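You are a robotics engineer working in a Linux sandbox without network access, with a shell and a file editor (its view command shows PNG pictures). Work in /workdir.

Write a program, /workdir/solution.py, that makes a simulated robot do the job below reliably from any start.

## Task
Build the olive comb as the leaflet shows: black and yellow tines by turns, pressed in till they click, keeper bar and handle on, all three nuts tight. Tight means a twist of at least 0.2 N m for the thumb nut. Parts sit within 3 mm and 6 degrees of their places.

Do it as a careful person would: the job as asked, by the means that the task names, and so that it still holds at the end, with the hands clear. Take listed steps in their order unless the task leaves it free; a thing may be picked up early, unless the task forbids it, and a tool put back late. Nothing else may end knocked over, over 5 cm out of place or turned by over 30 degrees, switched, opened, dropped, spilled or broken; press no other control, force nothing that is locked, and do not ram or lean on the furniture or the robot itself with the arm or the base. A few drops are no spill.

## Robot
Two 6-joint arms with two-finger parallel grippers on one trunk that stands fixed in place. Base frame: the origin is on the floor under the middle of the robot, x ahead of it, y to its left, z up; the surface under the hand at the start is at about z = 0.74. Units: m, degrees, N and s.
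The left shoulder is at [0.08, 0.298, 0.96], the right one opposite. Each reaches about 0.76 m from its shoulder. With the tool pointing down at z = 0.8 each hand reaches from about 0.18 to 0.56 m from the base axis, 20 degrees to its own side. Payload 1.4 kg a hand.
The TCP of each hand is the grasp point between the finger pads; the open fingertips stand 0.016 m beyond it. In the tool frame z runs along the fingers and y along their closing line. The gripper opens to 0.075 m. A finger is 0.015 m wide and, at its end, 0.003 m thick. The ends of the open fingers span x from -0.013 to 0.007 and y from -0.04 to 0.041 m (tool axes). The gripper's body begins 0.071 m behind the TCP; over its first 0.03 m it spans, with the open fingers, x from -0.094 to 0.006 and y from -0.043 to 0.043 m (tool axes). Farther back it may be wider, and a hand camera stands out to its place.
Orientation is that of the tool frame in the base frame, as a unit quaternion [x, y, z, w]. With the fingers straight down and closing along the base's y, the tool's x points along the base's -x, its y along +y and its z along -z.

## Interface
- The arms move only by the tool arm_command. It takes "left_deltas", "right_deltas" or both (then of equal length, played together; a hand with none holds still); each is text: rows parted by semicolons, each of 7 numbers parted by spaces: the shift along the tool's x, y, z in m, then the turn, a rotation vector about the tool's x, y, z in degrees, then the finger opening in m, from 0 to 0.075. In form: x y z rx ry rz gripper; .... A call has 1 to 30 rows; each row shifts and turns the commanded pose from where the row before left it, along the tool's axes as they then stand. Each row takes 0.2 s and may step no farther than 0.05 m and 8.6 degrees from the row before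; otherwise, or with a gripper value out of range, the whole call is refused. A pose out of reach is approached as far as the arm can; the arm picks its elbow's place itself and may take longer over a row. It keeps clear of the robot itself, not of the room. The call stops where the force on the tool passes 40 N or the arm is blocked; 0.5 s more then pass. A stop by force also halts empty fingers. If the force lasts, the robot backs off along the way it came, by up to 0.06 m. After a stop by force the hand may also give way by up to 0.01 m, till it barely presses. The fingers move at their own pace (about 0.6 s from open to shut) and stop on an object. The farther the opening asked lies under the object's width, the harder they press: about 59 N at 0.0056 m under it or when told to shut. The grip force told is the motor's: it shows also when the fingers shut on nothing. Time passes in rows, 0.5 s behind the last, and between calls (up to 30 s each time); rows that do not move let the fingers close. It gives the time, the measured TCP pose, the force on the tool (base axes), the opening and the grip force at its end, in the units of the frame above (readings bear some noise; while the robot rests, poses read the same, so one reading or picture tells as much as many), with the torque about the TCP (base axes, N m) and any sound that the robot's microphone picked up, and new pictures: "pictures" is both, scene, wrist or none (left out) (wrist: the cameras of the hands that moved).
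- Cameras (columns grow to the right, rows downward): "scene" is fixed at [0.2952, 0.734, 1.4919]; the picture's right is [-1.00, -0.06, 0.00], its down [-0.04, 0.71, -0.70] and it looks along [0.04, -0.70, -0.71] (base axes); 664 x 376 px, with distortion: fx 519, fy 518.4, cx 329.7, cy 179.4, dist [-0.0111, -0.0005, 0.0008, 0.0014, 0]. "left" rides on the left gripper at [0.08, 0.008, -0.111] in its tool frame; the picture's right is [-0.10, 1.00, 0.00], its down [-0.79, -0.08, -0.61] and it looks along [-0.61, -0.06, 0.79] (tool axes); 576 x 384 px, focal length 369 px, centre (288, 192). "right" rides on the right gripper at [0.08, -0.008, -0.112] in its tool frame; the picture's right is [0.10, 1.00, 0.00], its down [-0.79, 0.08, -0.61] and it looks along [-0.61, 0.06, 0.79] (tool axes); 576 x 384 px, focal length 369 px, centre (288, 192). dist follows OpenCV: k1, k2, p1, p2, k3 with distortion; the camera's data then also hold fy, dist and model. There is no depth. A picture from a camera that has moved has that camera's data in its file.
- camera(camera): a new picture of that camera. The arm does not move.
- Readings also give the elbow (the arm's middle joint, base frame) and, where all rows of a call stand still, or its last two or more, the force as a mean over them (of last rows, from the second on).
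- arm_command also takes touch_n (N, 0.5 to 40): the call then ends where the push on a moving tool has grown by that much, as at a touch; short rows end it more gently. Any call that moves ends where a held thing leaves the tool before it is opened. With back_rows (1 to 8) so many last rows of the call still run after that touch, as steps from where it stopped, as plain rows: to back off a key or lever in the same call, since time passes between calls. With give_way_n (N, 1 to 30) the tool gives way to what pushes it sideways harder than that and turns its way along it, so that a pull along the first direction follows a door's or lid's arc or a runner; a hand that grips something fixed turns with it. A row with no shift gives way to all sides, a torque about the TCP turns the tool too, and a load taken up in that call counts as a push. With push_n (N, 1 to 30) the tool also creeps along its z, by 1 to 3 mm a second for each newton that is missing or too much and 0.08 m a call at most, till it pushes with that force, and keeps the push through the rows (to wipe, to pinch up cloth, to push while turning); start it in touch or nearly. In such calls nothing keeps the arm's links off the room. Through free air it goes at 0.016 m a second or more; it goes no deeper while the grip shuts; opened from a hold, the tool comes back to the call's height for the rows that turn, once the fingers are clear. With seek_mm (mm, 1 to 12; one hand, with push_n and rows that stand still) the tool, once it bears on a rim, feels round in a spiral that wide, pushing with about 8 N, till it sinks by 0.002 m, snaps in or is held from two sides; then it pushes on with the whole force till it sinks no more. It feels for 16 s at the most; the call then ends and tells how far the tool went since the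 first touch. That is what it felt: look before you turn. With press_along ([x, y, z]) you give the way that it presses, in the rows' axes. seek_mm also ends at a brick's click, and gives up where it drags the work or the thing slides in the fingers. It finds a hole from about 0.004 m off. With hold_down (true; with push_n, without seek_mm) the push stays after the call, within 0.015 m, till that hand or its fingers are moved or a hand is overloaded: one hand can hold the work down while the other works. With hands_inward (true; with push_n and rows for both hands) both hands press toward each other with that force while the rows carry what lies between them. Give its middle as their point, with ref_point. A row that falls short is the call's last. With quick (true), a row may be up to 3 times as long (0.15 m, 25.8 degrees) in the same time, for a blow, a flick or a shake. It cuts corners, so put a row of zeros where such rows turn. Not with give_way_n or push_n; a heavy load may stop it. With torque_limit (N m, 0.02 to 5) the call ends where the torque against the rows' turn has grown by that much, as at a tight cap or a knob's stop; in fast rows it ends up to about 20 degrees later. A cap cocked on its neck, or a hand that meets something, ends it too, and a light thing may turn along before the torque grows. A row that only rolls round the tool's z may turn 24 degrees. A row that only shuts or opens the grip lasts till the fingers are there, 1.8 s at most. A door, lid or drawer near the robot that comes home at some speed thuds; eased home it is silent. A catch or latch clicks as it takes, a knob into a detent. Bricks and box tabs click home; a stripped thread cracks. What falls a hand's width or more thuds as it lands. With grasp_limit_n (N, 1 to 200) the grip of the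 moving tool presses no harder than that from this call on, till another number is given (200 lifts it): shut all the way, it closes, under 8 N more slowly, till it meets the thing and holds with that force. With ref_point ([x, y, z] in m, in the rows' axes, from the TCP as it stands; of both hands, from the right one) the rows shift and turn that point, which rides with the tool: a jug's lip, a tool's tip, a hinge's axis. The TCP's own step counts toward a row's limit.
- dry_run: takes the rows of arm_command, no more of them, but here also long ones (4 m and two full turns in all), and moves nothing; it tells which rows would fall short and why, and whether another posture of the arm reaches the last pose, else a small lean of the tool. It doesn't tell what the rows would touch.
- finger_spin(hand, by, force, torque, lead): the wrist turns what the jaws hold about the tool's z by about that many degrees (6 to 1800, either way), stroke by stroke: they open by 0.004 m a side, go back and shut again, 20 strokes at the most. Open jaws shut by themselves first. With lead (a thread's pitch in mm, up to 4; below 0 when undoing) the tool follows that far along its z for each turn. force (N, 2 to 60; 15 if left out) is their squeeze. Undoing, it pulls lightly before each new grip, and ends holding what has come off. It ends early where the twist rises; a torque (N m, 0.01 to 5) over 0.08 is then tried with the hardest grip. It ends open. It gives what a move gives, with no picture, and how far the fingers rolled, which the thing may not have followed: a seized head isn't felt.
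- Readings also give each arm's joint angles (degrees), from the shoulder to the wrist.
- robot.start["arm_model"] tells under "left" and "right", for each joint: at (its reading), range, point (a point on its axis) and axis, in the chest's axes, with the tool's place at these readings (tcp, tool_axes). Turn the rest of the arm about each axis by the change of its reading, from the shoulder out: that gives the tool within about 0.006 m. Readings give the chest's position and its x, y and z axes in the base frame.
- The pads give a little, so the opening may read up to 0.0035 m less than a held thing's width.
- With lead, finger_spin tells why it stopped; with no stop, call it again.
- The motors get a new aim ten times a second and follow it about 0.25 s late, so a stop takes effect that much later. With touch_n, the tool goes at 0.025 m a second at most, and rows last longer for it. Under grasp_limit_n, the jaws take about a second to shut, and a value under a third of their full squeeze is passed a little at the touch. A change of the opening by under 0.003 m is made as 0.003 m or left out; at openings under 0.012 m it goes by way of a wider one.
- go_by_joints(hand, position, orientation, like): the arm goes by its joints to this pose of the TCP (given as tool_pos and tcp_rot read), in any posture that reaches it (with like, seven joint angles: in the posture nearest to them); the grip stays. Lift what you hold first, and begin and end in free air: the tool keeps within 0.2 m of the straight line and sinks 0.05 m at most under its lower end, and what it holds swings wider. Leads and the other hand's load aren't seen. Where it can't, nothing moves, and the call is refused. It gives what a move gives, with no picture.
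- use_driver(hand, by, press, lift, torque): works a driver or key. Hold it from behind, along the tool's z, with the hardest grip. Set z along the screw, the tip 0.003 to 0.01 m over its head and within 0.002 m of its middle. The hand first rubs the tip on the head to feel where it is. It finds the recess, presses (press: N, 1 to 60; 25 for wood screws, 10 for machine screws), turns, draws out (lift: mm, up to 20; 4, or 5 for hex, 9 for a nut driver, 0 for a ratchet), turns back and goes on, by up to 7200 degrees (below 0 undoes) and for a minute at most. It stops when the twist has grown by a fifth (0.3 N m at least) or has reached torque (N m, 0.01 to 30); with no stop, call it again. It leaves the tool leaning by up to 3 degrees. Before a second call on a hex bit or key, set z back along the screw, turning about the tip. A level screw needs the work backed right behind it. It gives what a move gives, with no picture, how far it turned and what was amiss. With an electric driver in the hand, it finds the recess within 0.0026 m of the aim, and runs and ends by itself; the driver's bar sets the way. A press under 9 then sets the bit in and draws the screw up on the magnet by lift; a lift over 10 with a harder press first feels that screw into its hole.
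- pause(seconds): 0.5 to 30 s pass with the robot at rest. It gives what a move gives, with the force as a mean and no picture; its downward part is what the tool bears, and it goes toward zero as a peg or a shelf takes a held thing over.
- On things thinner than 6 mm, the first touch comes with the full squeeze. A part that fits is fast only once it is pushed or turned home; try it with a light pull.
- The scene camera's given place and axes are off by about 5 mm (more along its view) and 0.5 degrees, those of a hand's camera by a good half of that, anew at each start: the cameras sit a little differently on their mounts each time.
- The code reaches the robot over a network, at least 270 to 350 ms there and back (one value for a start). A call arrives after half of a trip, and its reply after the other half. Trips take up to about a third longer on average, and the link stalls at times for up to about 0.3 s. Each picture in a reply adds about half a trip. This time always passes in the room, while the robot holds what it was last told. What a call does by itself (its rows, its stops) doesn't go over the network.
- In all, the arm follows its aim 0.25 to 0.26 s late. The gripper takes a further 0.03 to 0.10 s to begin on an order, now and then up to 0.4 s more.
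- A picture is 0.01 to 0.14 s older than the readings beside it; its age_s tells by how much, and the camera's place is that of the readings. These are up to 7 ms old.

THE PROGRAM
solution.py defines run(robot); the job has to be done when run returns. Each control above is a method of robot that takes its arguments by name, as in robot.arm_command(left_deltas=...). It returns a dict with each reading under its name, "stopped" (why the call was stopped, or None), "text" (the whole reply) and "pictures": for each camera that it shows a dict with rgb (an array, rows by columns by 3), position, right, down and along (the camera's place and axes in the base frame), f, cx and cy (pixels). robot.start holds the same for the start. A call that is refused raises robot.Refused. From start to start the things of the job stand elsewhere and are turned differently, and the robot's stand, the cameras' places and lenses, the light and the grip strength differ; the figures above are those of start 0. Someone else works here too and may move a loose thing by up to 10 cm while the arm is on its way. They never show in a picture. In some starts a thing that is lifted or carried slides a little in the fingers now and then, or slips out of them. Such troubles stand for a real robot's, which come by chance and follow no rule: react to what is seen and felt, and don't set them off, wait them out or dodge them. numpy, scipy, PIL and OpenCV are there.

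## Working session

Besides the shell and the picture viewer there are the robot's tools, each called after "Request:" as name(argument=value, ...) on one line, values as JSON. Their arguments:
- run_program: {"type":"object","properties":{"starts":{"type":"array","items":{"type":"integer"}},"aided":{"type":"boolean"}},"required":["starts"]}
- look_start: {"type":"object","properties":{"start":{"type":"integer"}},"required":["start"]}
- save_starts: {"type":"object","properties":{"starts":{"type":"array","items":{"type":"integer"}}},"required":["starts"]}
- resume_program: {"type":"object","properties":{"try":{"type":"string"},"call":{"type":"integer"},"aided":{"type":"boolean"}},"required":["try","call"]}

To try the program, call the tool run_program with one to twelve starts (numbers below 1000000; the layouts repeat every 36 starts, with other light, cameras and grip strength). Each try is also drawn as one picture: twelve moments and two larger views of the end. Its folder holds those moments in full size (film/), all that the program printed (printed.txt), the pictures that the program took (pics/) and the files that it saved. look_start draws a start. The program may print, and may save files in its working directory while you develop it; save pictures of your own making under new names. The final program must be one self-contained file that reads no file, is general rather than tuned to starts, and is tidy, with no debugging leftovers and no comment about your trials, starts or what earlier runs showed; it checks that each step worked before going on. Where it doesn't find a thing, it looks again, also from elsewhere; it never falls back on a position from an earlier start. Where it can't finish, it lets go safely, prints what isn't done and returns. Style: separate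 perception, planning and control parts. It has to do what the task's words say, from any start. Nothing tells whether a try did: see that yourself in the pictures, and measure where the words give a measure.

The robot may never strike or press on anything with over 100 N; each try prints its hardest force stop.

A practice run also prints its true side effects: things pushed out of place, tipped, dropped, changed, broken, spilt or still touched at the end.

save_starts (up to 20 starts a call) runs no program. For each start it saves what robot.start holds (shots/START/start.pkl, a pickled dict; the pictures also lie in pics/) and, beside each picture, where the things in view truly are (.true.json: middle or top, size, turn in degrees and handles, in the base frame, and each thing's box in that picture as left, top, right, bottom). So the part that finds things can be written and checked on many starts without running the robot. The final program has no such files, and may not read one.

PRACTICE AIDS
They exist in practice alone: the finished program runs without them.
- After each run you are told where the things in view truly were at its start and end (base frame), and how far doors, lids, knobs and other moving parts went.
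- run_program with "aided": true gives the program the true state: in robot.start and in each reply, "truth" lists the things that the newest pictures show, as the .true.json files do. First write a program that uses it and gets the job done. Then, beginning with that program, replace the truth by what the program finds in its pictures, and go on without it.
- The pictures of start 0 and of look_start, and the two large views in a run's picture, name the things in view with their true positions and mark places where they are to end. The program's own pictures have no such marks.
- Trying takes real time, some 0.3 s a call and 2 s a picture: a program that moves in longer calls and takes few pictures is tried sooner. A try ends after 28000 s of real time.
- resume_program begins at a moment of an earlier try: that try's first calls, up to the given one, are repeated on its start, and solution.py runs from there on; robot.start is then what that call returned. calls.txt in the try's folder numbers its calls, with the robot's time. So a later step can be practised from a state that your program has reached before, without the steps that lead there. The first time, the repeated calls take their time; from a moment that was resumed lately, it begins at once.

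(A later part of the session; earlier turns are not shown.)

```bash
        """How far along its normal each expected edge shows, and whether it does at all."""
        steps = np.arange(-reach.max() - 2, reach.max() + 2.01, 0.5)
        lines = pixels[:, None] + normals[:, None] * steps[:, None]
        profile = np.zeros(lines.shape[:2])
        for look in np.unique(looks):
            profile[looks == look] = sample(self.maps[look], lines[looks == look])
        fall = -7 * gaussian_filter1d(profile, 2, axis=1, order=1, mode="nearest")
        fall[looks == CREASE] = abs(fall[looks == CREASE])
        fall *= ((fall >= np.roll(fall, 1, 1)) & (fall > np.roll(fall, -1, 1))
                 & (abs(steps) <= reach[:, None]) & self.shows(lines))
        best = (fall / (1 + (steps / reach[:, None])**2)).argmax(1)
        found = fall[np.arange(len(best)), best] > 0.15

        fine = np.arange(-2.5, 2.51, 0.25)
        places = steps[best][:, None] + fine
        colours = sample(self.colour, pixels[:, None] + normals[:, None] * places[..., None])
        contrast = colours[:, -3:].mean(1) - colours[:, :3].mean(1)
        slope = np.clip(np.diff((colours * contrast[:, None]).sum(2), axis=1), 0, None)**2 + 1e-12
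        return (slope * (places[:, 1:] - 0.125)).sum(1) / slope.sum(1), found

    def colour_score(self, eye, probes, poses):
        """How well the colours agree with a thing's probes, for each of its possible poses."""
        in_camera = (inverse(eye) @ poses).astype(np.float32)
        score = np.zeros(len(poses))
        for points, look, weight in probes:
            pixels = self.pixels(apply(in_camera, points.astype(np.float32)))
            doubt = 0.3 if weight > 0 else 0.1
            image = np.where(self.hidden, doubt, self.maps[look])
            score += weight * self.lookup(image, pixels, doubt).mean(1)
        return score / sum(weight for _, _, weight in probes if weight > 0)


def fit_mount(side, shots):
    """The camera's pose on its hand, from the outline of the fingers in (view, gap) pairs."""
    counts = [14, 8, 3, 5, 14]
    piece = np.repeat(np.arange(len(counts)), counts)
    share = np.concatenate([(np.arange(n) + 1.5) / (n + 2) for n in counts])[:, None]
    greys = [view.rgb.mean(2) for view, _ in shots]

    def outline(error, view, gap):
        to_camera = inverse(CAMERA_MOUNT[side] @ nudge(error))
        pixels, normals = [], []
        for s in (1, -1):
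            corners = view.pixels(apply(to_camera, (FINGER_OUTLINE + [0, gap / 2, 0]) * [1, s, 1]))
            along = np.diff(corners, axis=0)[piece]
            pixels.append(corners[piece] + share * along)
            normals.append(s * unit(along[:, ::-1] * [-1, 1]))
        return np.vstack(pixels), np.vstack(normals)

    def contrast(error):
        total = 0.0
        for (view, gap), grey in zip(shots, greys):
            pixels, normals = outline(error, view, gap)
            inside, outside = sample(grey, np.array([pixels - 3 * normals, pixels + 3 * normals]))
            total += np.clip(outside - inside, -50, 50).sum()
        return total

    across = np.arange(-7, 7.1, 1.0)
    error = max((np.r_[np.array(offset) * MM, 0, 0, 0]
                 for offset in grid(across, across, range(-9, 10, 3))), key=contrast)
    prior = np.diag(1 / np.array([4 * MM] * 3 + [0.25 * DEG] * 3)**2)
    for reach in (6, 5, 4, 3, 3, 3):
        steps = np.arange(-reach, reach + 0.01, 0.25)
        stiffness, pull = prior.copy(), -prior @ error
        for (view, gap), grey in zip(shots, greys):
            pixels, normals = outline(error, view, gap)
            rise = np.diff(sample(grey, pixels[:, None] + normals[:, None] * steps[:, None]))
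            crest = np.clip(rise - rise.max(1, keepdims=True) / 2, 0, None) + 1e-9
            miss = crest @ (steps[1:] - 0.125) / crest.sum(1)
            weight = (rise.max(1) > 3) / (1 + (4 * miss / reach)**2)**2
            slopes = np.array([((outline(error + step, view, gap)[0] - pixels) * normals).sum(1)
                               for step in np.eye(6) * 1e-5]) / 1e-5
            stiffness += (slopes * weight) @ slopes.T
            pull += (slopes * weight) @ miss
        error = error + np.linalg.solve(stiffness, pull)
    return CAMERA_MOUNT[side] @ nudge(error)


# =============================================================================================
# Perception: what is where
# =============================================================================================

def spread(across, up, tilt, yaw):
    """Standard deviations of a pose, given in millimetres and degrees."""
    return np.array([across * MM, across * MM, up * MM, tilt * DEG, tilt * DEG, yaw * DEG])


# What an arm's readings may be off by: its base, its joints' zeros, its sag, its tool, and a rest
# that holds only near the present posture.
BASE, ZEROS, SAG, TOOL, LOCAL = (slice(a, b) for a, b in itertools.pairwise((0, 6, 12, 14, 20, 26)))
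LOCAL_SPREAD = spread(0.7, 0.7, 0.15, 0.15)
ARM_SPREAD = np.r_[spread(12, 6, 1, 0.3), np.array([0.5, 1, 1, 3.5, 2.5, 3]) * DEG,
                   0.1 * DEG, 0.1 * DEG, spread(1.5, 1.5, 0.3, 0.3), LOCAL_SPREAD]


@dataclass
class Edges:
    """Expected edge points, each in the frame of the thing that owns it."""
    owners: np.ndarray
    points: np.ndarray
    outward: np.ndarray
    looks: np.ndarray


@dataclass
class Match:
    """How many of a thing's edge points were in view, and how many of them showed."""
    expected: int = 0
    shown: int = 0

    def __add__(self, other):
        return Match(self.expected + other.expected, self.shown + other.shown)

    @property
    def share(self):
        return self.shown / max(self.expected, 1)


class World:
    """A Kalman filter over the poses of the things and the errors of arms and cameras.

    A thing's pose counts from its parent: a hand, another thing, or None for the room.
    """

    def __init__(self, scene_picture):
        self.parent, self.place, self.block = {}, {}, {}
        self.errors = {side: np.zeros(len(ARM_SPREAD)) for side in SIDES}
        self.mount = dict(CAMERA_MOUNT)
        self.joints, self.gap = {}, {}
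        size = 0
        for name in (*SIDES, "scene", *SHAPES):
            self.block[name] = size + np.arange(len(ARM_SPREAD) if name in SIDES else 6)
            size += len(self.block[name])
        self.covariance = np.zeros((size, size))
        for side in SIDES:
            self.loosen(side, ARM_SPREAD)
        axes = [scene_picture[key] for key in ("right", "down", "along")]
        self.put("scene", from_axes(axes, scene_picture["position"]), spread(5, 10, 0.5, 0.5))

    def fork(self):
        """A copy to try things on."""
        return copy.deepcopy(self)

    def adopt(self, other):
        self.__dict__.update(other.fork().__dict__)

    # ---- things

    def things(self):
        return [name for name in SHAPES if name in self.place]

    def family(self, name):
        """The thing, or hand, and all that rides on it."""
        riders = [other for other in self.things() if self.parent[other] == name]
        return [name] + [member for rider in riders for member in self.family(rider)]

    def put(self, name, place, deviations=np.zeros(6), parent=None):
        self.parent[name], self.place[name] = parent, place
        self.covariance[self.block[name]] = self.covariance[:, self.block[name]] = 0
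        self.loosen(name, deviations)

    def loosen(self, name, deviations):
        block = self.block[name]
        self.covariance[block, block] += deviations**2

    def forget(self, name):
        for member in self.family(name):
            self.place.pop(member, None)
            self.parent.pop(member, None)

    def pose(self, name):
        """The pose of a thing, or of a hand's tool, in the room."""
        if name is None:
            return np.eye(4)
        if name in SIDES:
            return self.arm_frames(name, self.joints[name])[-1]
        return self.pose(self.parent[name]) @ self.place[name]

    def relative(self, name, frame):
        return inverse(self.pose(frame)) @ self.pose(name)

    def shape(self, name):
        return hand_shape(round(self.gap[name] / MM)) if name in SIDES else SHAPES[name]

    def eye(self, camera):
        return self.pose(camera) @ self.mount.get(camera, np.eye(4))

    # ---- arms

    def read_arm(self, side, joints, gap):
        """Take an arm's new reading; the farther it has moved, the less its local error holds."""
        moved = length(joints - self.joints.get(side, joints))
        self.joints[side], self.gap[side] = joints, gap
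        keep = 0.99 * np.exp(-moved / 0.6)
        block = self.block[side][LOCAL]
        self.errors[side][LOCAL] *= keep
        self.covariance[block] *= keep
        self.covariance[:, block] *= keep
        self.covariance[block, block] += (1 - keep**2) * LOCAL_SPREAD**2

    def joint_errors(self, side, joints):
        out = np.zeros_like(joints) + self.errors[side][ZEROS]
        out[..., 1:3] += self.errors[side][SAG] * sag_loads(joints)
        return out

    def arm_frames(self, side, joints):
        """Where the links and the tool truly are when the joints read like this."""
        errors = self.errors[side]
        frames = link_frames(joints + self.joint_errors(side, joints))
        frames[-1] = frames[-1] @ nudge(errors[TOOL] + errors[LOCAL])
        return ARM_BASE[side] @ nudge(errors[BASE]) @ frames

    def joints_for(self, side, tools):
        """The readings at which the tool truly has these poses, and the reach left over."""
        errors = self.errors[side]
        joints, spare = solve_joints(inverse(ARM_BASE[side] @ nudge(errors[BASE])) @ tools
                                     @ inverse(nudge(errors[TOOL] + errors[LOCAL])))
        return joints - self.joint_errors(side, joints - errors[ZEROS]), spare

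    # ---- filtering

    def twists(self, name):
        """How a thing or hand moves in the room with each entry of the state (6 x n)."""
        if name is None:
            return np.zeros((6, len(self.covariance)))
        if name not in SIDES:
            out = self.twists(self.parent[name])
            out[:, self.block[name]] = frame_twists(self.pose(name))
            return out
        frames = self.arm_frames(name, self.joints[name])
        hinges, tool = joint_twists(frames), frame_twists(frames[-1])
        out = self.twists(None)
        out[:, self.block[name]] = np.hstack([
            frame_twists(ARM_BASE[name] @ shift(*self.errors[name][:3])), hinges,
            hinges[:, 1:3] * sag_loads(self.joints[name]), tool, tool])
        return out

    def correct(self, change):
        for side in SIDES:
            self.errors[side] = self.errors[side] + change[self.block[side]]
        for name in self.place:
            self.place[name] = self.place[name] @ nudge(change[self.block[name]])

    def expected_edges(self, view, names):
        """The edge points of these things that nothing hides from the view."""
        eye = self.eye(view.camera)
        spacing = (2.5 if view.camera == "scene" else 4) / view.focal[0]
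        parts = []
        for name in names:
            frame, shape = self.pose(name), SHAPES[name]
            points, outward, edges = shape.outline((inverse(frame) @ eye)[:3, 3], spacing)
            parts.append((np.full(len(points), name), points, outward, shape.looks[edges],
                          shape.is_loop[edges], apply(frame, points), outward @ frame[:3, :3].T))
        columns = [np.concatenate(column) for column in zip(*parts)]
        keep = view.shows(view.pixels(apply(inverse(eye), columns[5])))
        owners, points, outward, looks, is_loop, spots, ways = (c[keep] for c in columns)
        keep = np.ones(len(spots), bool)
        distance = length(spots - eye[:3, 3])
        bodies = [(name, inverse(self.pose(name))) for name in (*self.things(), *SIDES)
                  if name != view.camera]
        for pixels in (0.3, 2.5):
            aside = pixels * distance / view.focal[0]
            beside = spots + ways * aside[:, None]
            for name, to_body in bodies:
                share, look = self.shape(name).cast((to_body @ eye)[:3, 3], apply(to_body, beside))
                allowed = np.where(is_loop & (owners == name), 5 * MM + 2 * aside, MM + aside)
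                keep &= (1 - share) * distance < allowed
                dark_on_dark = (looks == BLACK) & (name in SIDES)
                keep &= np.isinf(share) | ~((look == looks) | dark_on_dark)
        return Edges(owners[keep], points[keep], outward[keep], looks[keep])

    def project(self, view, edges):
        """The edges' pixels and normals, and how the state moves them along these normals."""
        eye = self.eye(view.camera)
        spots, ways = np.zeros_like(edges.points), np.zeros_like(edges.points)
        groups = [(str(name), edges.owners == name) for name in np.unique(edges.owners)]
        for name, own in groups:
            frame = self.pose(name)
            spots[own] = apply(frame, edges.points[own])
            ways[own] = edges.outward[own] @ frame[:3, :3].T
        seen = apply(inverse(eye), spots)
        normals = unit((ways @ eye[:3, :3])[:, :2])
        pulls = np.c_[normals, -(normals * seen[:, :2]).sum(1) / seen[:, 2]]
        pulls = (pulls * view.focal[0] / seen[:, 2:]) @ eye[:3, :3].T
        wrenches = np.c_[pulls, np.cross(spots, pulls)]
        slopes, of_camera = np.zeros((len(spots), len(self.covariance))), self.twists(view.camera)
        for name, own in groups:
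            slopes[own] = wrenches[own] @ (self.twists(name) - of_camera)
        return view.pixels(seen), normals, slopes

    def absorb(self, slopes, misses, weights, so_far):
        """One step of the iterated update. Returns the whole change and the covariance after it."""
        weighted = slopes.T * weights
        after = np.linalg.solve(np.eye(len(so_far)) + self.covariance @ (weighted @ slopes),
                                self.covariance)
        total = after @ (weighted @ (misses + slopes @ so_far))
        self.correct(total - so_far)
        return total, (after + after.T) / 2

    def fit(self, view, names, like=None):
        """Update the state from the edges of these things. Returns a Match for each of them.

        With `like`, another world, the search for the edges begins where that one has them.
        """
        matches = {name: Match() for name in names}
        change = np.zeros(len(self.covariance))
        edges = (like or self).expected_edges(view, names)
        if len(edges.points) < 8:
            return matches
        if like:
            goal = like.project(view, edges)[0]
            for _ in range(3):
                pixels, normals, slopes = self.project(view, edges)
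                change, _ = self.absorb(slopes, ((goal - pixels) * normals).sum(1),
                                        np.full(len(goal), 0.3 / len(goal)), change)
        pixels, normals, slopes = self.project(view, edges)
        doubt = np.sqrt(((slopes @ self.covariance) * slopes).sum(1).clip(0))
        widest = np.clip(3 * doubt, 3, 6 if view.camera == "scene" else 16)
        for stage, share in enumerate((1, 0.75, 0.5, 0.3, 0.15, 0)):
            if stage == 3:
                edges, old = self.expected_edges(view, names), edges
                if len(edges.points) < 8:
                    return matches
                of_thing = {name: widest[old.owners == name].max(initial=3) for name in names}
                widest = np.array([of_thing[name] for name in edges.owners])
                pixels, normals, slopes = self.project(view, edges)
            reach = 2 + (widest - 2) * share
            offsets, found = view.find_edges(pixels, normals, edges.looks, reach)
            goal = pixels + normals * offsets[:, None]
            for softness in (0.7, 0.4, 0.3):
                misses = ((goal - pixels) * normals).sum(1)
                weights = found / (1 + (misses / (softness * reach))**2)**2 / (0.6 * reach)**2
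                change, after = self.absorb(slopes, misses, weights, change)
                pixels, normals, slopes = self.project(view, edges)
        self.covariance = after
        shown = found & (abs(((goal - pixels) * normals).sum(1)) < 1.2)
        for name in names:
            own = edges.owners == name
            matches[name] = Match(int(own.sum()), int(shown[own].sum()))
        return matches


# =============================================================================================
# Perception: finding things
# =============================================================================================

WORK_AREA = ((0.15, 0.9), (-0.8, 0.65))
JUST_FOUND = spread(15, 0.1, 0.02, 6)


def probes_of(world, name):
    """The colour probes of a thing and its riders, in the thing's frame."""
    return [(apply(world.relative(member, name), points), look, weight)
            for member in world.family(name) for points, look, weight in SHAPES[member].probes]


def likely_poses(world, view, name, area, lying=np.eye(4), count=3):
    """The poses on the table, within an area, at which the colours speak for the thing."""
    eye, probes = world.eye(view.camera), probes_of(world, name)
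    points, look, _ = probes[0]
    step = 4 * MM if name in TINES else 8 * MM
    middle = apply(lying, points).mean(0)
    spots = np.array(grid(np.arange(*area[0], step), np.arange(*area[1], step),
                          [TABLE_Z + middle[2]]))
    strength = view.lookup(cv2.dilate(np.maximum(view.maps[look], 0.45 * view.hidden),
                                      np.ones((5, 5))), view.pixels(apply(inverse(eye), spots)))
    order = np.argsort(-strength)[:2500]
    spots = spots[order[strength[order] > 0.4]]
    if not len(spots):
        return []
    yaw_step = (360 if name in NUTS else 6) * DEG
    about_middle = shift(-middle[0], -middle[1]) @ lying

    def score(places):
        return view.colour_score(eye, probes, on_table(*places.T) @ about_middle)

    places = np.array([(x, y, yaw) for x, y, _ in spots for yaw in np.arange(0, 6.28, yaw_step)])
    scores = score(places)
    steps = np.array(grid(*[np.linspace(-1, 1, 5)] * 3)) * [step, step, yaw_step % (2 * np.pi)]
    found = []
    while len(found) < count and scores.max() > 0.25:
        best = places[scores.argmax()]
        scores[(length(places[:, :2] - best[:2]) < 25 * MM)
               & (abs(wrap(places[:, 2] - best[2])) < 30 * DEG)] = -1
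        for scale in (1, 0.4):
            near = score(best + scale * steps)
            best = best + scale * steps[near >= near.max() - 0.01].mean(0)
        found.append((near.max(), on_table(*best) @ about_middle))
    return sorted(found, key=lambda item: -item[0])


E
cat > build.py <<'E'
import glob,sys
s=''.join(open(f).read() for f in sorted(glob.glob('/workdir/src/*.py'))).rstrip()+'\n'
open('/workdir/dev/sol.py','w').write(s)
if len(sys.argv)>1:
    if sys.argv[1]!='final': s+=open('/workdir/dev/rec.py').read()+open(f'/workdir/dev/{sys.argv[1]}.py').read()
    open('/workdir/solution.py','w').write(s)
E
cat > dev/t_scene.py <<'E'
from data import *
from sol import *
import tab,os,time
os.chdir('..')
def true_pose(t):
    a=t['yaw']*DEG;T=on_table(*t['centre'][:2],a)
    return T@shift(y=.035) if t['name']=='comb head' else T
def addrack(w,T):
    w.put('rack',T,JUST_FOUND)
    for c in (BLACK,YELLOW):
        for n,s in zip([n for n in TINES if TINES[n]==c],RACK_SLOTS[c]): w.put(n,s,parent='rack')
def mk(d):
    w=World(d['pictures']['scene'])
    for h in SIDES: w.read_arm(h,(np.delete(d[h+'_joint angles'],2)-READING_ZEROS)*READING_SIGNS[h]*DEG,.075)
    return w
if __name__=='__main__':
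  for i in eval(sys.argv[1]):
    d=pickle.load(open(f'shots/{i}/start.pkl','rb'));w=mk(d);T=tab.truth(i);t0=time.time()
    v=View('scene',d['pictures']['scene']);v.classify(w.eye('scene'));s=f'{i:2d}'
    for name,tn in [('head','comb head'),('rack','long tine'),('bar','keeper bar'),('handle','comb handle'),('nut 1','thumb nut')]:
        w1=w.fork();tt=[true_pose(t) for t in T if t['name']==tn]
        if name=='rack': addrack(w1,np.eye(4));tt=[on_table(*np.mean([t[:2,3] for t in tt],0),yaw_of(tt[0]))@shift(y=-.024)]
        else: w1.put(name,np.eye(4))
        s+=' |'+name[:3]
        for sc,P in likely_poses(w1,v,name,WORK_AREA,count=4 if 'nut' in name else 2)[:4 if 'nut' in name else 1]:
            w2=w1.fork();w2.put(name,P,JUST_FOUND);m=sum(w2.fit(v,w2.family(name)).values(),Match())
            s+=' %.2f %d/%d e%d'%(sc,m.shown,m.expected,min([length(t[:3,3]-w2.pose(name)[:3,3])*1e3 for t in tt]))
    print(s,'%.1fs'%(time.time()-t0))
E
python3 build.py; cd dev; export OMP_NUM_THREADS=1; python3 t_scene.py 'range(36)'
```

```text
 0 |hea 0.84 247/339 e8 |rac 0.94 317/336 e6 |bar 0.85 83/88 e6 |han 0.70 23/80 e506 |nut 1.00 16/18 e7 0.48 7/16 e266 0.41 4/20 e222 3.6s
 1 |hea 0.44 57/183 e38 |rac 0.86 160/180 e21 |bar 0.99 98/103 e26 |han 0.86 35/45 e26 |nut 1.00 10/11 e63 0.99 9/11 e28 0.95 9/11 e30 0.37 7/13 e833 3.7s
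 2 |hea 0.98 208/283 e6 |rac 0.88 246/267 e7 |bar 0.87 74/77 e5 |han 0.66 21/59 e517 |nut 1.00 0/0 e5 1.00 11/13 e3 0.37 9/15 e831 0.32 6/14 e412 3.5s
 3 |hea 1.00 180/261 e12 |rac 0.56 67/78 e14 |bar 1.00 165/170 e9 |han 0.88 49/60 e13 |nut 1.00 18/18 e10 1.00 17/17 e10 1.00 19/19 e120 0.43 5/12 e443 3.1s
 4 |hea 0.99 204/281 e13 |rac 0.74 188/215 e19 |bar 1.00 151/153 e15 |han 0.78 15/42 e553 |nut 1.00 15/16 e102 1.00 16/16 e13 1.00 13/15 e15 4.2s
 5 |hea 0.73 181/285 e12 |rac 0.87 192/222 e12 |bar 0.75 99/168 e11 |han 0.83 47/71 e15 |nut 1.00 16/16 e304 1.00 14/15 e15 1.00 15/15 e13 0.37 4/14 e306 4.3s
 6 |hea 0.95 182/259 e4 |rac 0.82 125/150 e2 |bar 0.67 152/153 e5 |han 0.93 45/60 e3 |nut 1.00 13/14 e111 1.00 14/14 e3 1.00 13/14 e2 2.6s
 7 |hea 0.99 162/233 e11 |rac 0.86 149/164 e7 |bar 0.67 65/87 e5 |han 0.61 18/48 e385 |nut 0.82 0/0 e12 0.38 5/9 e474 0.29 6/12 e272 3.9s
 8 |hea 0.73 126/212 e2 |rac 0.72 122/170 e11 |bar 0.52 21/113 e168 |han 0.58 11/38 e467 |nut 1.00 11/13 e5 1.00 10/12 e5 1.00 11/13 e107 0.47 5/10 e816 2.8s
 9 |hea 0.97 191/276 e13 |rac 0.85 252/272 e13 |bar 1.00 180/180 e11 |han 0.89 67/78 e10 |nut 1.00 18/18 e13 1.00 16/18 e106 1.00 18/18 e12 3.1s
10 |hea 1.00 175/274 e8 |rac 0.88 151/191 e9 |bar 0.60 26/168 e200 |han 0.73 26/50 e586 |nut 1.00 17/17 e8 1.00 16/16 e9 0.89 0/0 e253 4.1s
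11 |hea 0.42 87/225 e21 |rac 0.79 117/148 e14 |bar 0.53 105/128 e19 |han 0.80 28/39 e18 |nut 1.00 10/13 e48 1.00 0/0 e15 0.48 5/13 e315 0.37 3/13 e324 4.1s
12 |hea 0.97 187/250 e8 |rac 0.66 135/219 e8 |bar 0.57 29/143 e569 |han 0.72 31/41 e12 |nut 1.00 9/11 e14 1.00 9/11 e13 0.98 9/11 e65 0.43 6/13 e343 2.6s
13 |hea 0.98 233/302 e7 |rac 0.71 133/181 e34 |bar 0.99 187/190 e6 |han 0.97 69/74 e7 |nut 1.00 18/18 e10 1.00 20/20 e131 1.00 20/20 e10 0.51 5/13 e470 3.3s
14 |hea 0.96 161/242 e4 |rac 0.67 108/149 e4 |bar 0.99 155/168 e4 |han 0.91 30/69 e3 |nut 1.00 16/17 e7 1.00 20/20 e155 1.00 18/18 e6 3.8s
15 |hea 0.93 186/257 e14 |rac 0.73 93/141 e16 |bar 0.73 159/164 e11 |han 0.81 53/75 e10 |nut 1.00 22/22 e231 1.00 18/18 e15 1.00 17/17 e18 3.1s
16 |hea 0.73 85/149 e6 |rac 0.62 146/193 e9 |bar 0.65 105/127 e7 |han 0.89 40/53 e6 |nut 1.00 10/13 e118 1.00 10/12 e7 1.00 10/12 e7 0.47 6/12 e317 3.8s
17 |hea 0.38 77/199 e13 |rac 0.87 207/230 e8 |bar 0.83 141/176 e8 |han 0.84 45/67 e10 |nut 1.00 16/16 e9 1.00 13/16 e10 0.61 9/15 e91 0.54 6/13 e382 3.1s
18 |hea 0.96 371/456 e11 |rac 0.89 356/387 e10 |bar 0.55 138/158 e16 |han 0.86 64/72 e15 |nut 1.00 20/20 e16 1.00 17/17 e214 1.00 17/18 e20 0.42 0/0 e426 2.8s
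19 |hea 0.43 63/126 e44 |rac 0.69 157/213 e27 |bar 0.65 107/129 e40 |han 0.71 15/37 e380 |nut 1.00 10/13 e126 0.99 11/13 e22 0.99 11/13 e22 3.8s
20 |hea 0.99 215/321 e7 |rac 0.91 288/327 e8 |bar 1.00 140/140 e6 |han 0.87 49/64 e9 |nut 1.00 15/16 e11 1.00 13/15 e81 1.00 13/15 e13 0.45 7/18 e362 2.9s
21 |hea 0.80 177/313 e21 |rac 0.84 212/248 e17 |bar 0.41 92/152 e19 |han 0.80 52/72 e22 |nut 1.00 15/16 e22 1.00 14/15 e22 1.00 13/15 e42 0.34 8/15 e691 2.6s
22 |hea 0.40 64/236 e151 |rac 0.81 222/255 e11 |bar 1.00 137/139 e4 |han 0.70 25/59 e612 |nut 1.00 16/16 e11 1.00 0/0 e14 0.38 5/12 e953 0.34 5/17 e237 4.4s
23 |hea 0.75 141/183 e1 |rac 0.84 276/300 e4 |bar 0.57 13/72 e484 |han 0.66 18/68 e502 |nut 0.91 10/13 e3 0.42 4/14 e368 0.39 5/12 e540 3.1s
24 |hea 0.77 161/305 e9 |rac 0.79 191/213 e6 |bar 0.65 72/117 e21 |han 0.80 37/58 e6 |nut 1.00 10/13 e7 1.00 10/12 e162 1.00 11/13 e6 0.31 5/14 e344 2.0s
25 |hea 0.91 156/247 e2 |rac 0.73 68/128 e30 |bar 1.00 182/183 e3 |han 0.83 50/69 e7 |nut 1.00 22/22 e93 1.00 22/22 e3 1.00 20/20 e4 0.46 11/21 e327 3.3s
26 |hea 0.56 66/194 e50 |rac 0.90 265/288 e9 |bar 0.84 87/109 e11 |han 0.86 22/27 e9 |nut 0.93 10/13 e11 0.90 5/8 e12 0.57 9/16 e456 0.40 5/15 e290 3.7s
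27 |hea 0.38 35/272 e133 |rac 0.85 150/171 e6 |bar 0.36 74/170 e6 |han 0.68 11/42 e728 |nut 1.00 15/15 e5 1.00 14/15 e86 1.00 14/15 e5 0.42 6/13 e321 3.1s
28 |hea 0.98 302/374 e2 |rac 0.89 220/243 e1 |bar 1.00 203/203 e0 |han 0.89 67/80 e3 |nut 1.00 16/18 e5 1.00 15/17 e218 1.00 14/17 e6 0.34 3/12 e463 3.2s
29 |hea 0.99 172/257 e8 |rac 0.92 297/330 e9 |bar 0.89 66/76 e15 |han 0.64 18/66 e623 |nut 0.90 9/12 e32 0.51 0/0 e32 0.42 8/11 e394 0.37 10/18 e687 3.8s
30 |hea 0.99 162/232 e4 |rac 0.83 88/103 e5 |bar 0.99 152/153 e3 |han 0.88 41/59 e5 |nut 1.00 11/14 e4 1.00 13/15 e208 1.00 11/13 e5 0.40 9/13 e381 3.1s
31 |hea 0.97 320/417 e15 |rac 0.88 308/331 e15 |bar 0.46 2/12 e649 |han 0.88 43/56 e29 |nut 0.99 15/17 e36 0.94 15/17 e36 0.85 12/16 e77 0.46 5/19 e365 2.3s
32 |hea 0.98 141/236 e8 |rac 0.86 172/198 e6 |bar 0.97 77/91 e5 |han 0.94 34/43 e5 |nut 0.98 10/12 e7 0.96 10/11 e7 0.86 10/12 e106 2.4s
33 |hea 0.97 279/381 e12 |rac 0.85 295/347 e10 |bar 0.72 94/138 e67 |han 0.82 47/64 e19 |nut 1.00 14/16 e24 1.00 13/15 e26 0.98 12/14 e131 0.47 0/0 e451 3.6s
34 |hea 0.95 242/339 e8 |rac 0.92 445/471 e2 |bar 0.87 95/97 e8 |han 0.75 24/80 e444 |nut 0.97 18/18 e12 0.92 14/16 e15 0.47 6/20 e305 3.8s
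35 |hea 0.85 106/190 e3 |rac 0.72 130/145 e2 |bar 0.92 118/129 e1 |han 0.74 18/33 e531 |nut 1.00 12/13 e4 1.00 13/13 e4 1.00 11/13 e129 0.52 8/11 e731 4.8s
```

```bash
cd /workdir && ls -la . src dev runs && cat build.py
```

```text
.:
total 64
drwxr-xr-x  9 agent agent 4096 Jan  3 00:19 .
drwxr-xr-x 22 root  root  4096 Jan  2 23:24 ..
-rw-r--r--  1 agent agent  324 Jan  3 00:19 build.py
drwxr-xr-x  2 agent agent 4096 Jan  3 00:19 dev
-rw-r--r--  1 agent agent 1237 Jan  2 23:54 k0.py
-rw-r--r--  1 agent agent  858 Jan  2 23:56 mont.py
drwxr-xr-x  2 agent agent 4096 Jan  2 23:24 pics
drwxr-xr-x  9 agent agent 4096 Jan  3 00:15 runs
drwxr-xr-x 38 agent agent 4096 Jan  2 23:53 shots
-rw-r--r--  1 agent agent 4988 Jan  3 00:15 solution.py
drwxr-xr-x  2 agent agent 4096 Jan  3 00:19 src
drwxr-xr-x  3 agent agent 4096 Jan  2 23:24 start0
-rw-r--r--  1 agent agent 1046 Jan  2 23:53 tab.py
drwxr-xr-x  2 agent agent 4096 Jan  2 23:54 v

dev:
total 312
drwxr-xr-x 2 agent agent   4096 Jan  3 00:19 .
drwxr-xr-x 9 agent agent   4096 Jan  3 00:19 ..
-rw-r--r-- 1 agent agent  39444 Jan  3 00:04 ba0.pkl
-rw-r--r-- 1 agent agent    604 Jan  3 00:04 ba0.py
-rw-r--r-- 1 agent agent 139709 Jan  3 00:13 ba1.pkl
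-rw-r--r-- 1 agent agent   3189 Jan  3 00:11 ba1.py
-rw-r--r-- 1 agent agent   3122 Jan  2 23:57 base0.py
-rw-r--r-- 1 agent agent    493 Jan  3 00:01 data.py
-rw-r--r-- 1 agent agent   1548 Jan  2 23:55 e1.py
-rw-r--r-- 1 agent agent   1867 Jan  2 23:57 e2.py
-rw-r--r-- 1 agent agent   1866 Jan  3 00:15 e3.py
-rw-r--r-- 1 agent agent    902 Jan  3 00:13 err.py
-rw-r--r-- 1 agent agent   1955 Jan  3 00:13 err2.py
-rw-r--r-- 1 agent agent   6359 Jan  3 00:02 fing.pkl
-rw-r--r-- 1 agent agent   1776 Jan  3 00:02 fing.py
-rw-r--r-- 1 agent agent   3625 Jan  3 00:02 fing2.py
-rw-r--r-- 1 agent agent   8566 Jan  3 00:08 fit0.py
-rw-r--r-- 1 agent agent   3449 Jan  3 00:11 models0.py
-rw-r--r-- 1 agent agent    475 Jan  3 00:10 show1.py
-rw-r--r-- 1 agent agent  41772 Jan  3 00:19 sol.py
-rw-r--r-- 1 agent agent   1528 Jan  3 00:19 t_scene.py
-rw-r--r-- 1 agent agent   1037 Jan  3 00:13 top.py

runs:
total 36
drwxr-xr-x 9 agent agent 4096 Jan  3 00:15 .
drwxr-xr-x 9 agent agent 4096 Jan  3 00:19 ..
drwxr-xr-x 3 agent agent 4096 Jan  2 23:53 003_start5
drwxr-xr-x 4 agent agent 4096 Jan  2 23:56 004_start0
drwxr-xr-x 4 agent agent 4096 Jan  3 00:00 005_start0
drwxr-xr-x 4 agent agent 4096 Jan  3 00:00 005_start11
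drwxr-xr-x 4 agent agent 4096 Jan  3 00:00 005_start2
drwxr-xr-x 4 agent agent 4096 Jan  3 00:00 005_start25
drwxr-xr-x 4 agent agent 4096 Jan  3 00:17 006_start20

src:
total 56
drwxr-xr-x 2 agent agent  4096 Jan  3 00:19 .
drwxr-xr-x 9 agent agent  4096 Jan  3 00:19 ..
-rw-r--r-- 1 agent agent  6872 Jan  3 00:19 a_geometry.py
-rw-r--r-- 1 agent agent 12363 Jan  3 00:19 b_shapes.py
-rw-r--r-- 1 agent agent 22539 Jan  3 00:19 c_perception.py
import glob,sys
s=''.join(open(f).read() for f in sorted(glob.glob('/workdir/src/*.py'))).rstrip()+'\n'
open('/workdir/dev/sol.py','w').write(s)
if len(sys.argv)>1:
    if sys.argv[1]!='final': s+=open('/workdir/dev/rec.py').read()+open(f'/workdir/dev/{sys.argv[1]}.py').read()
    open('/workdir/solution.py','w').write(s)
```

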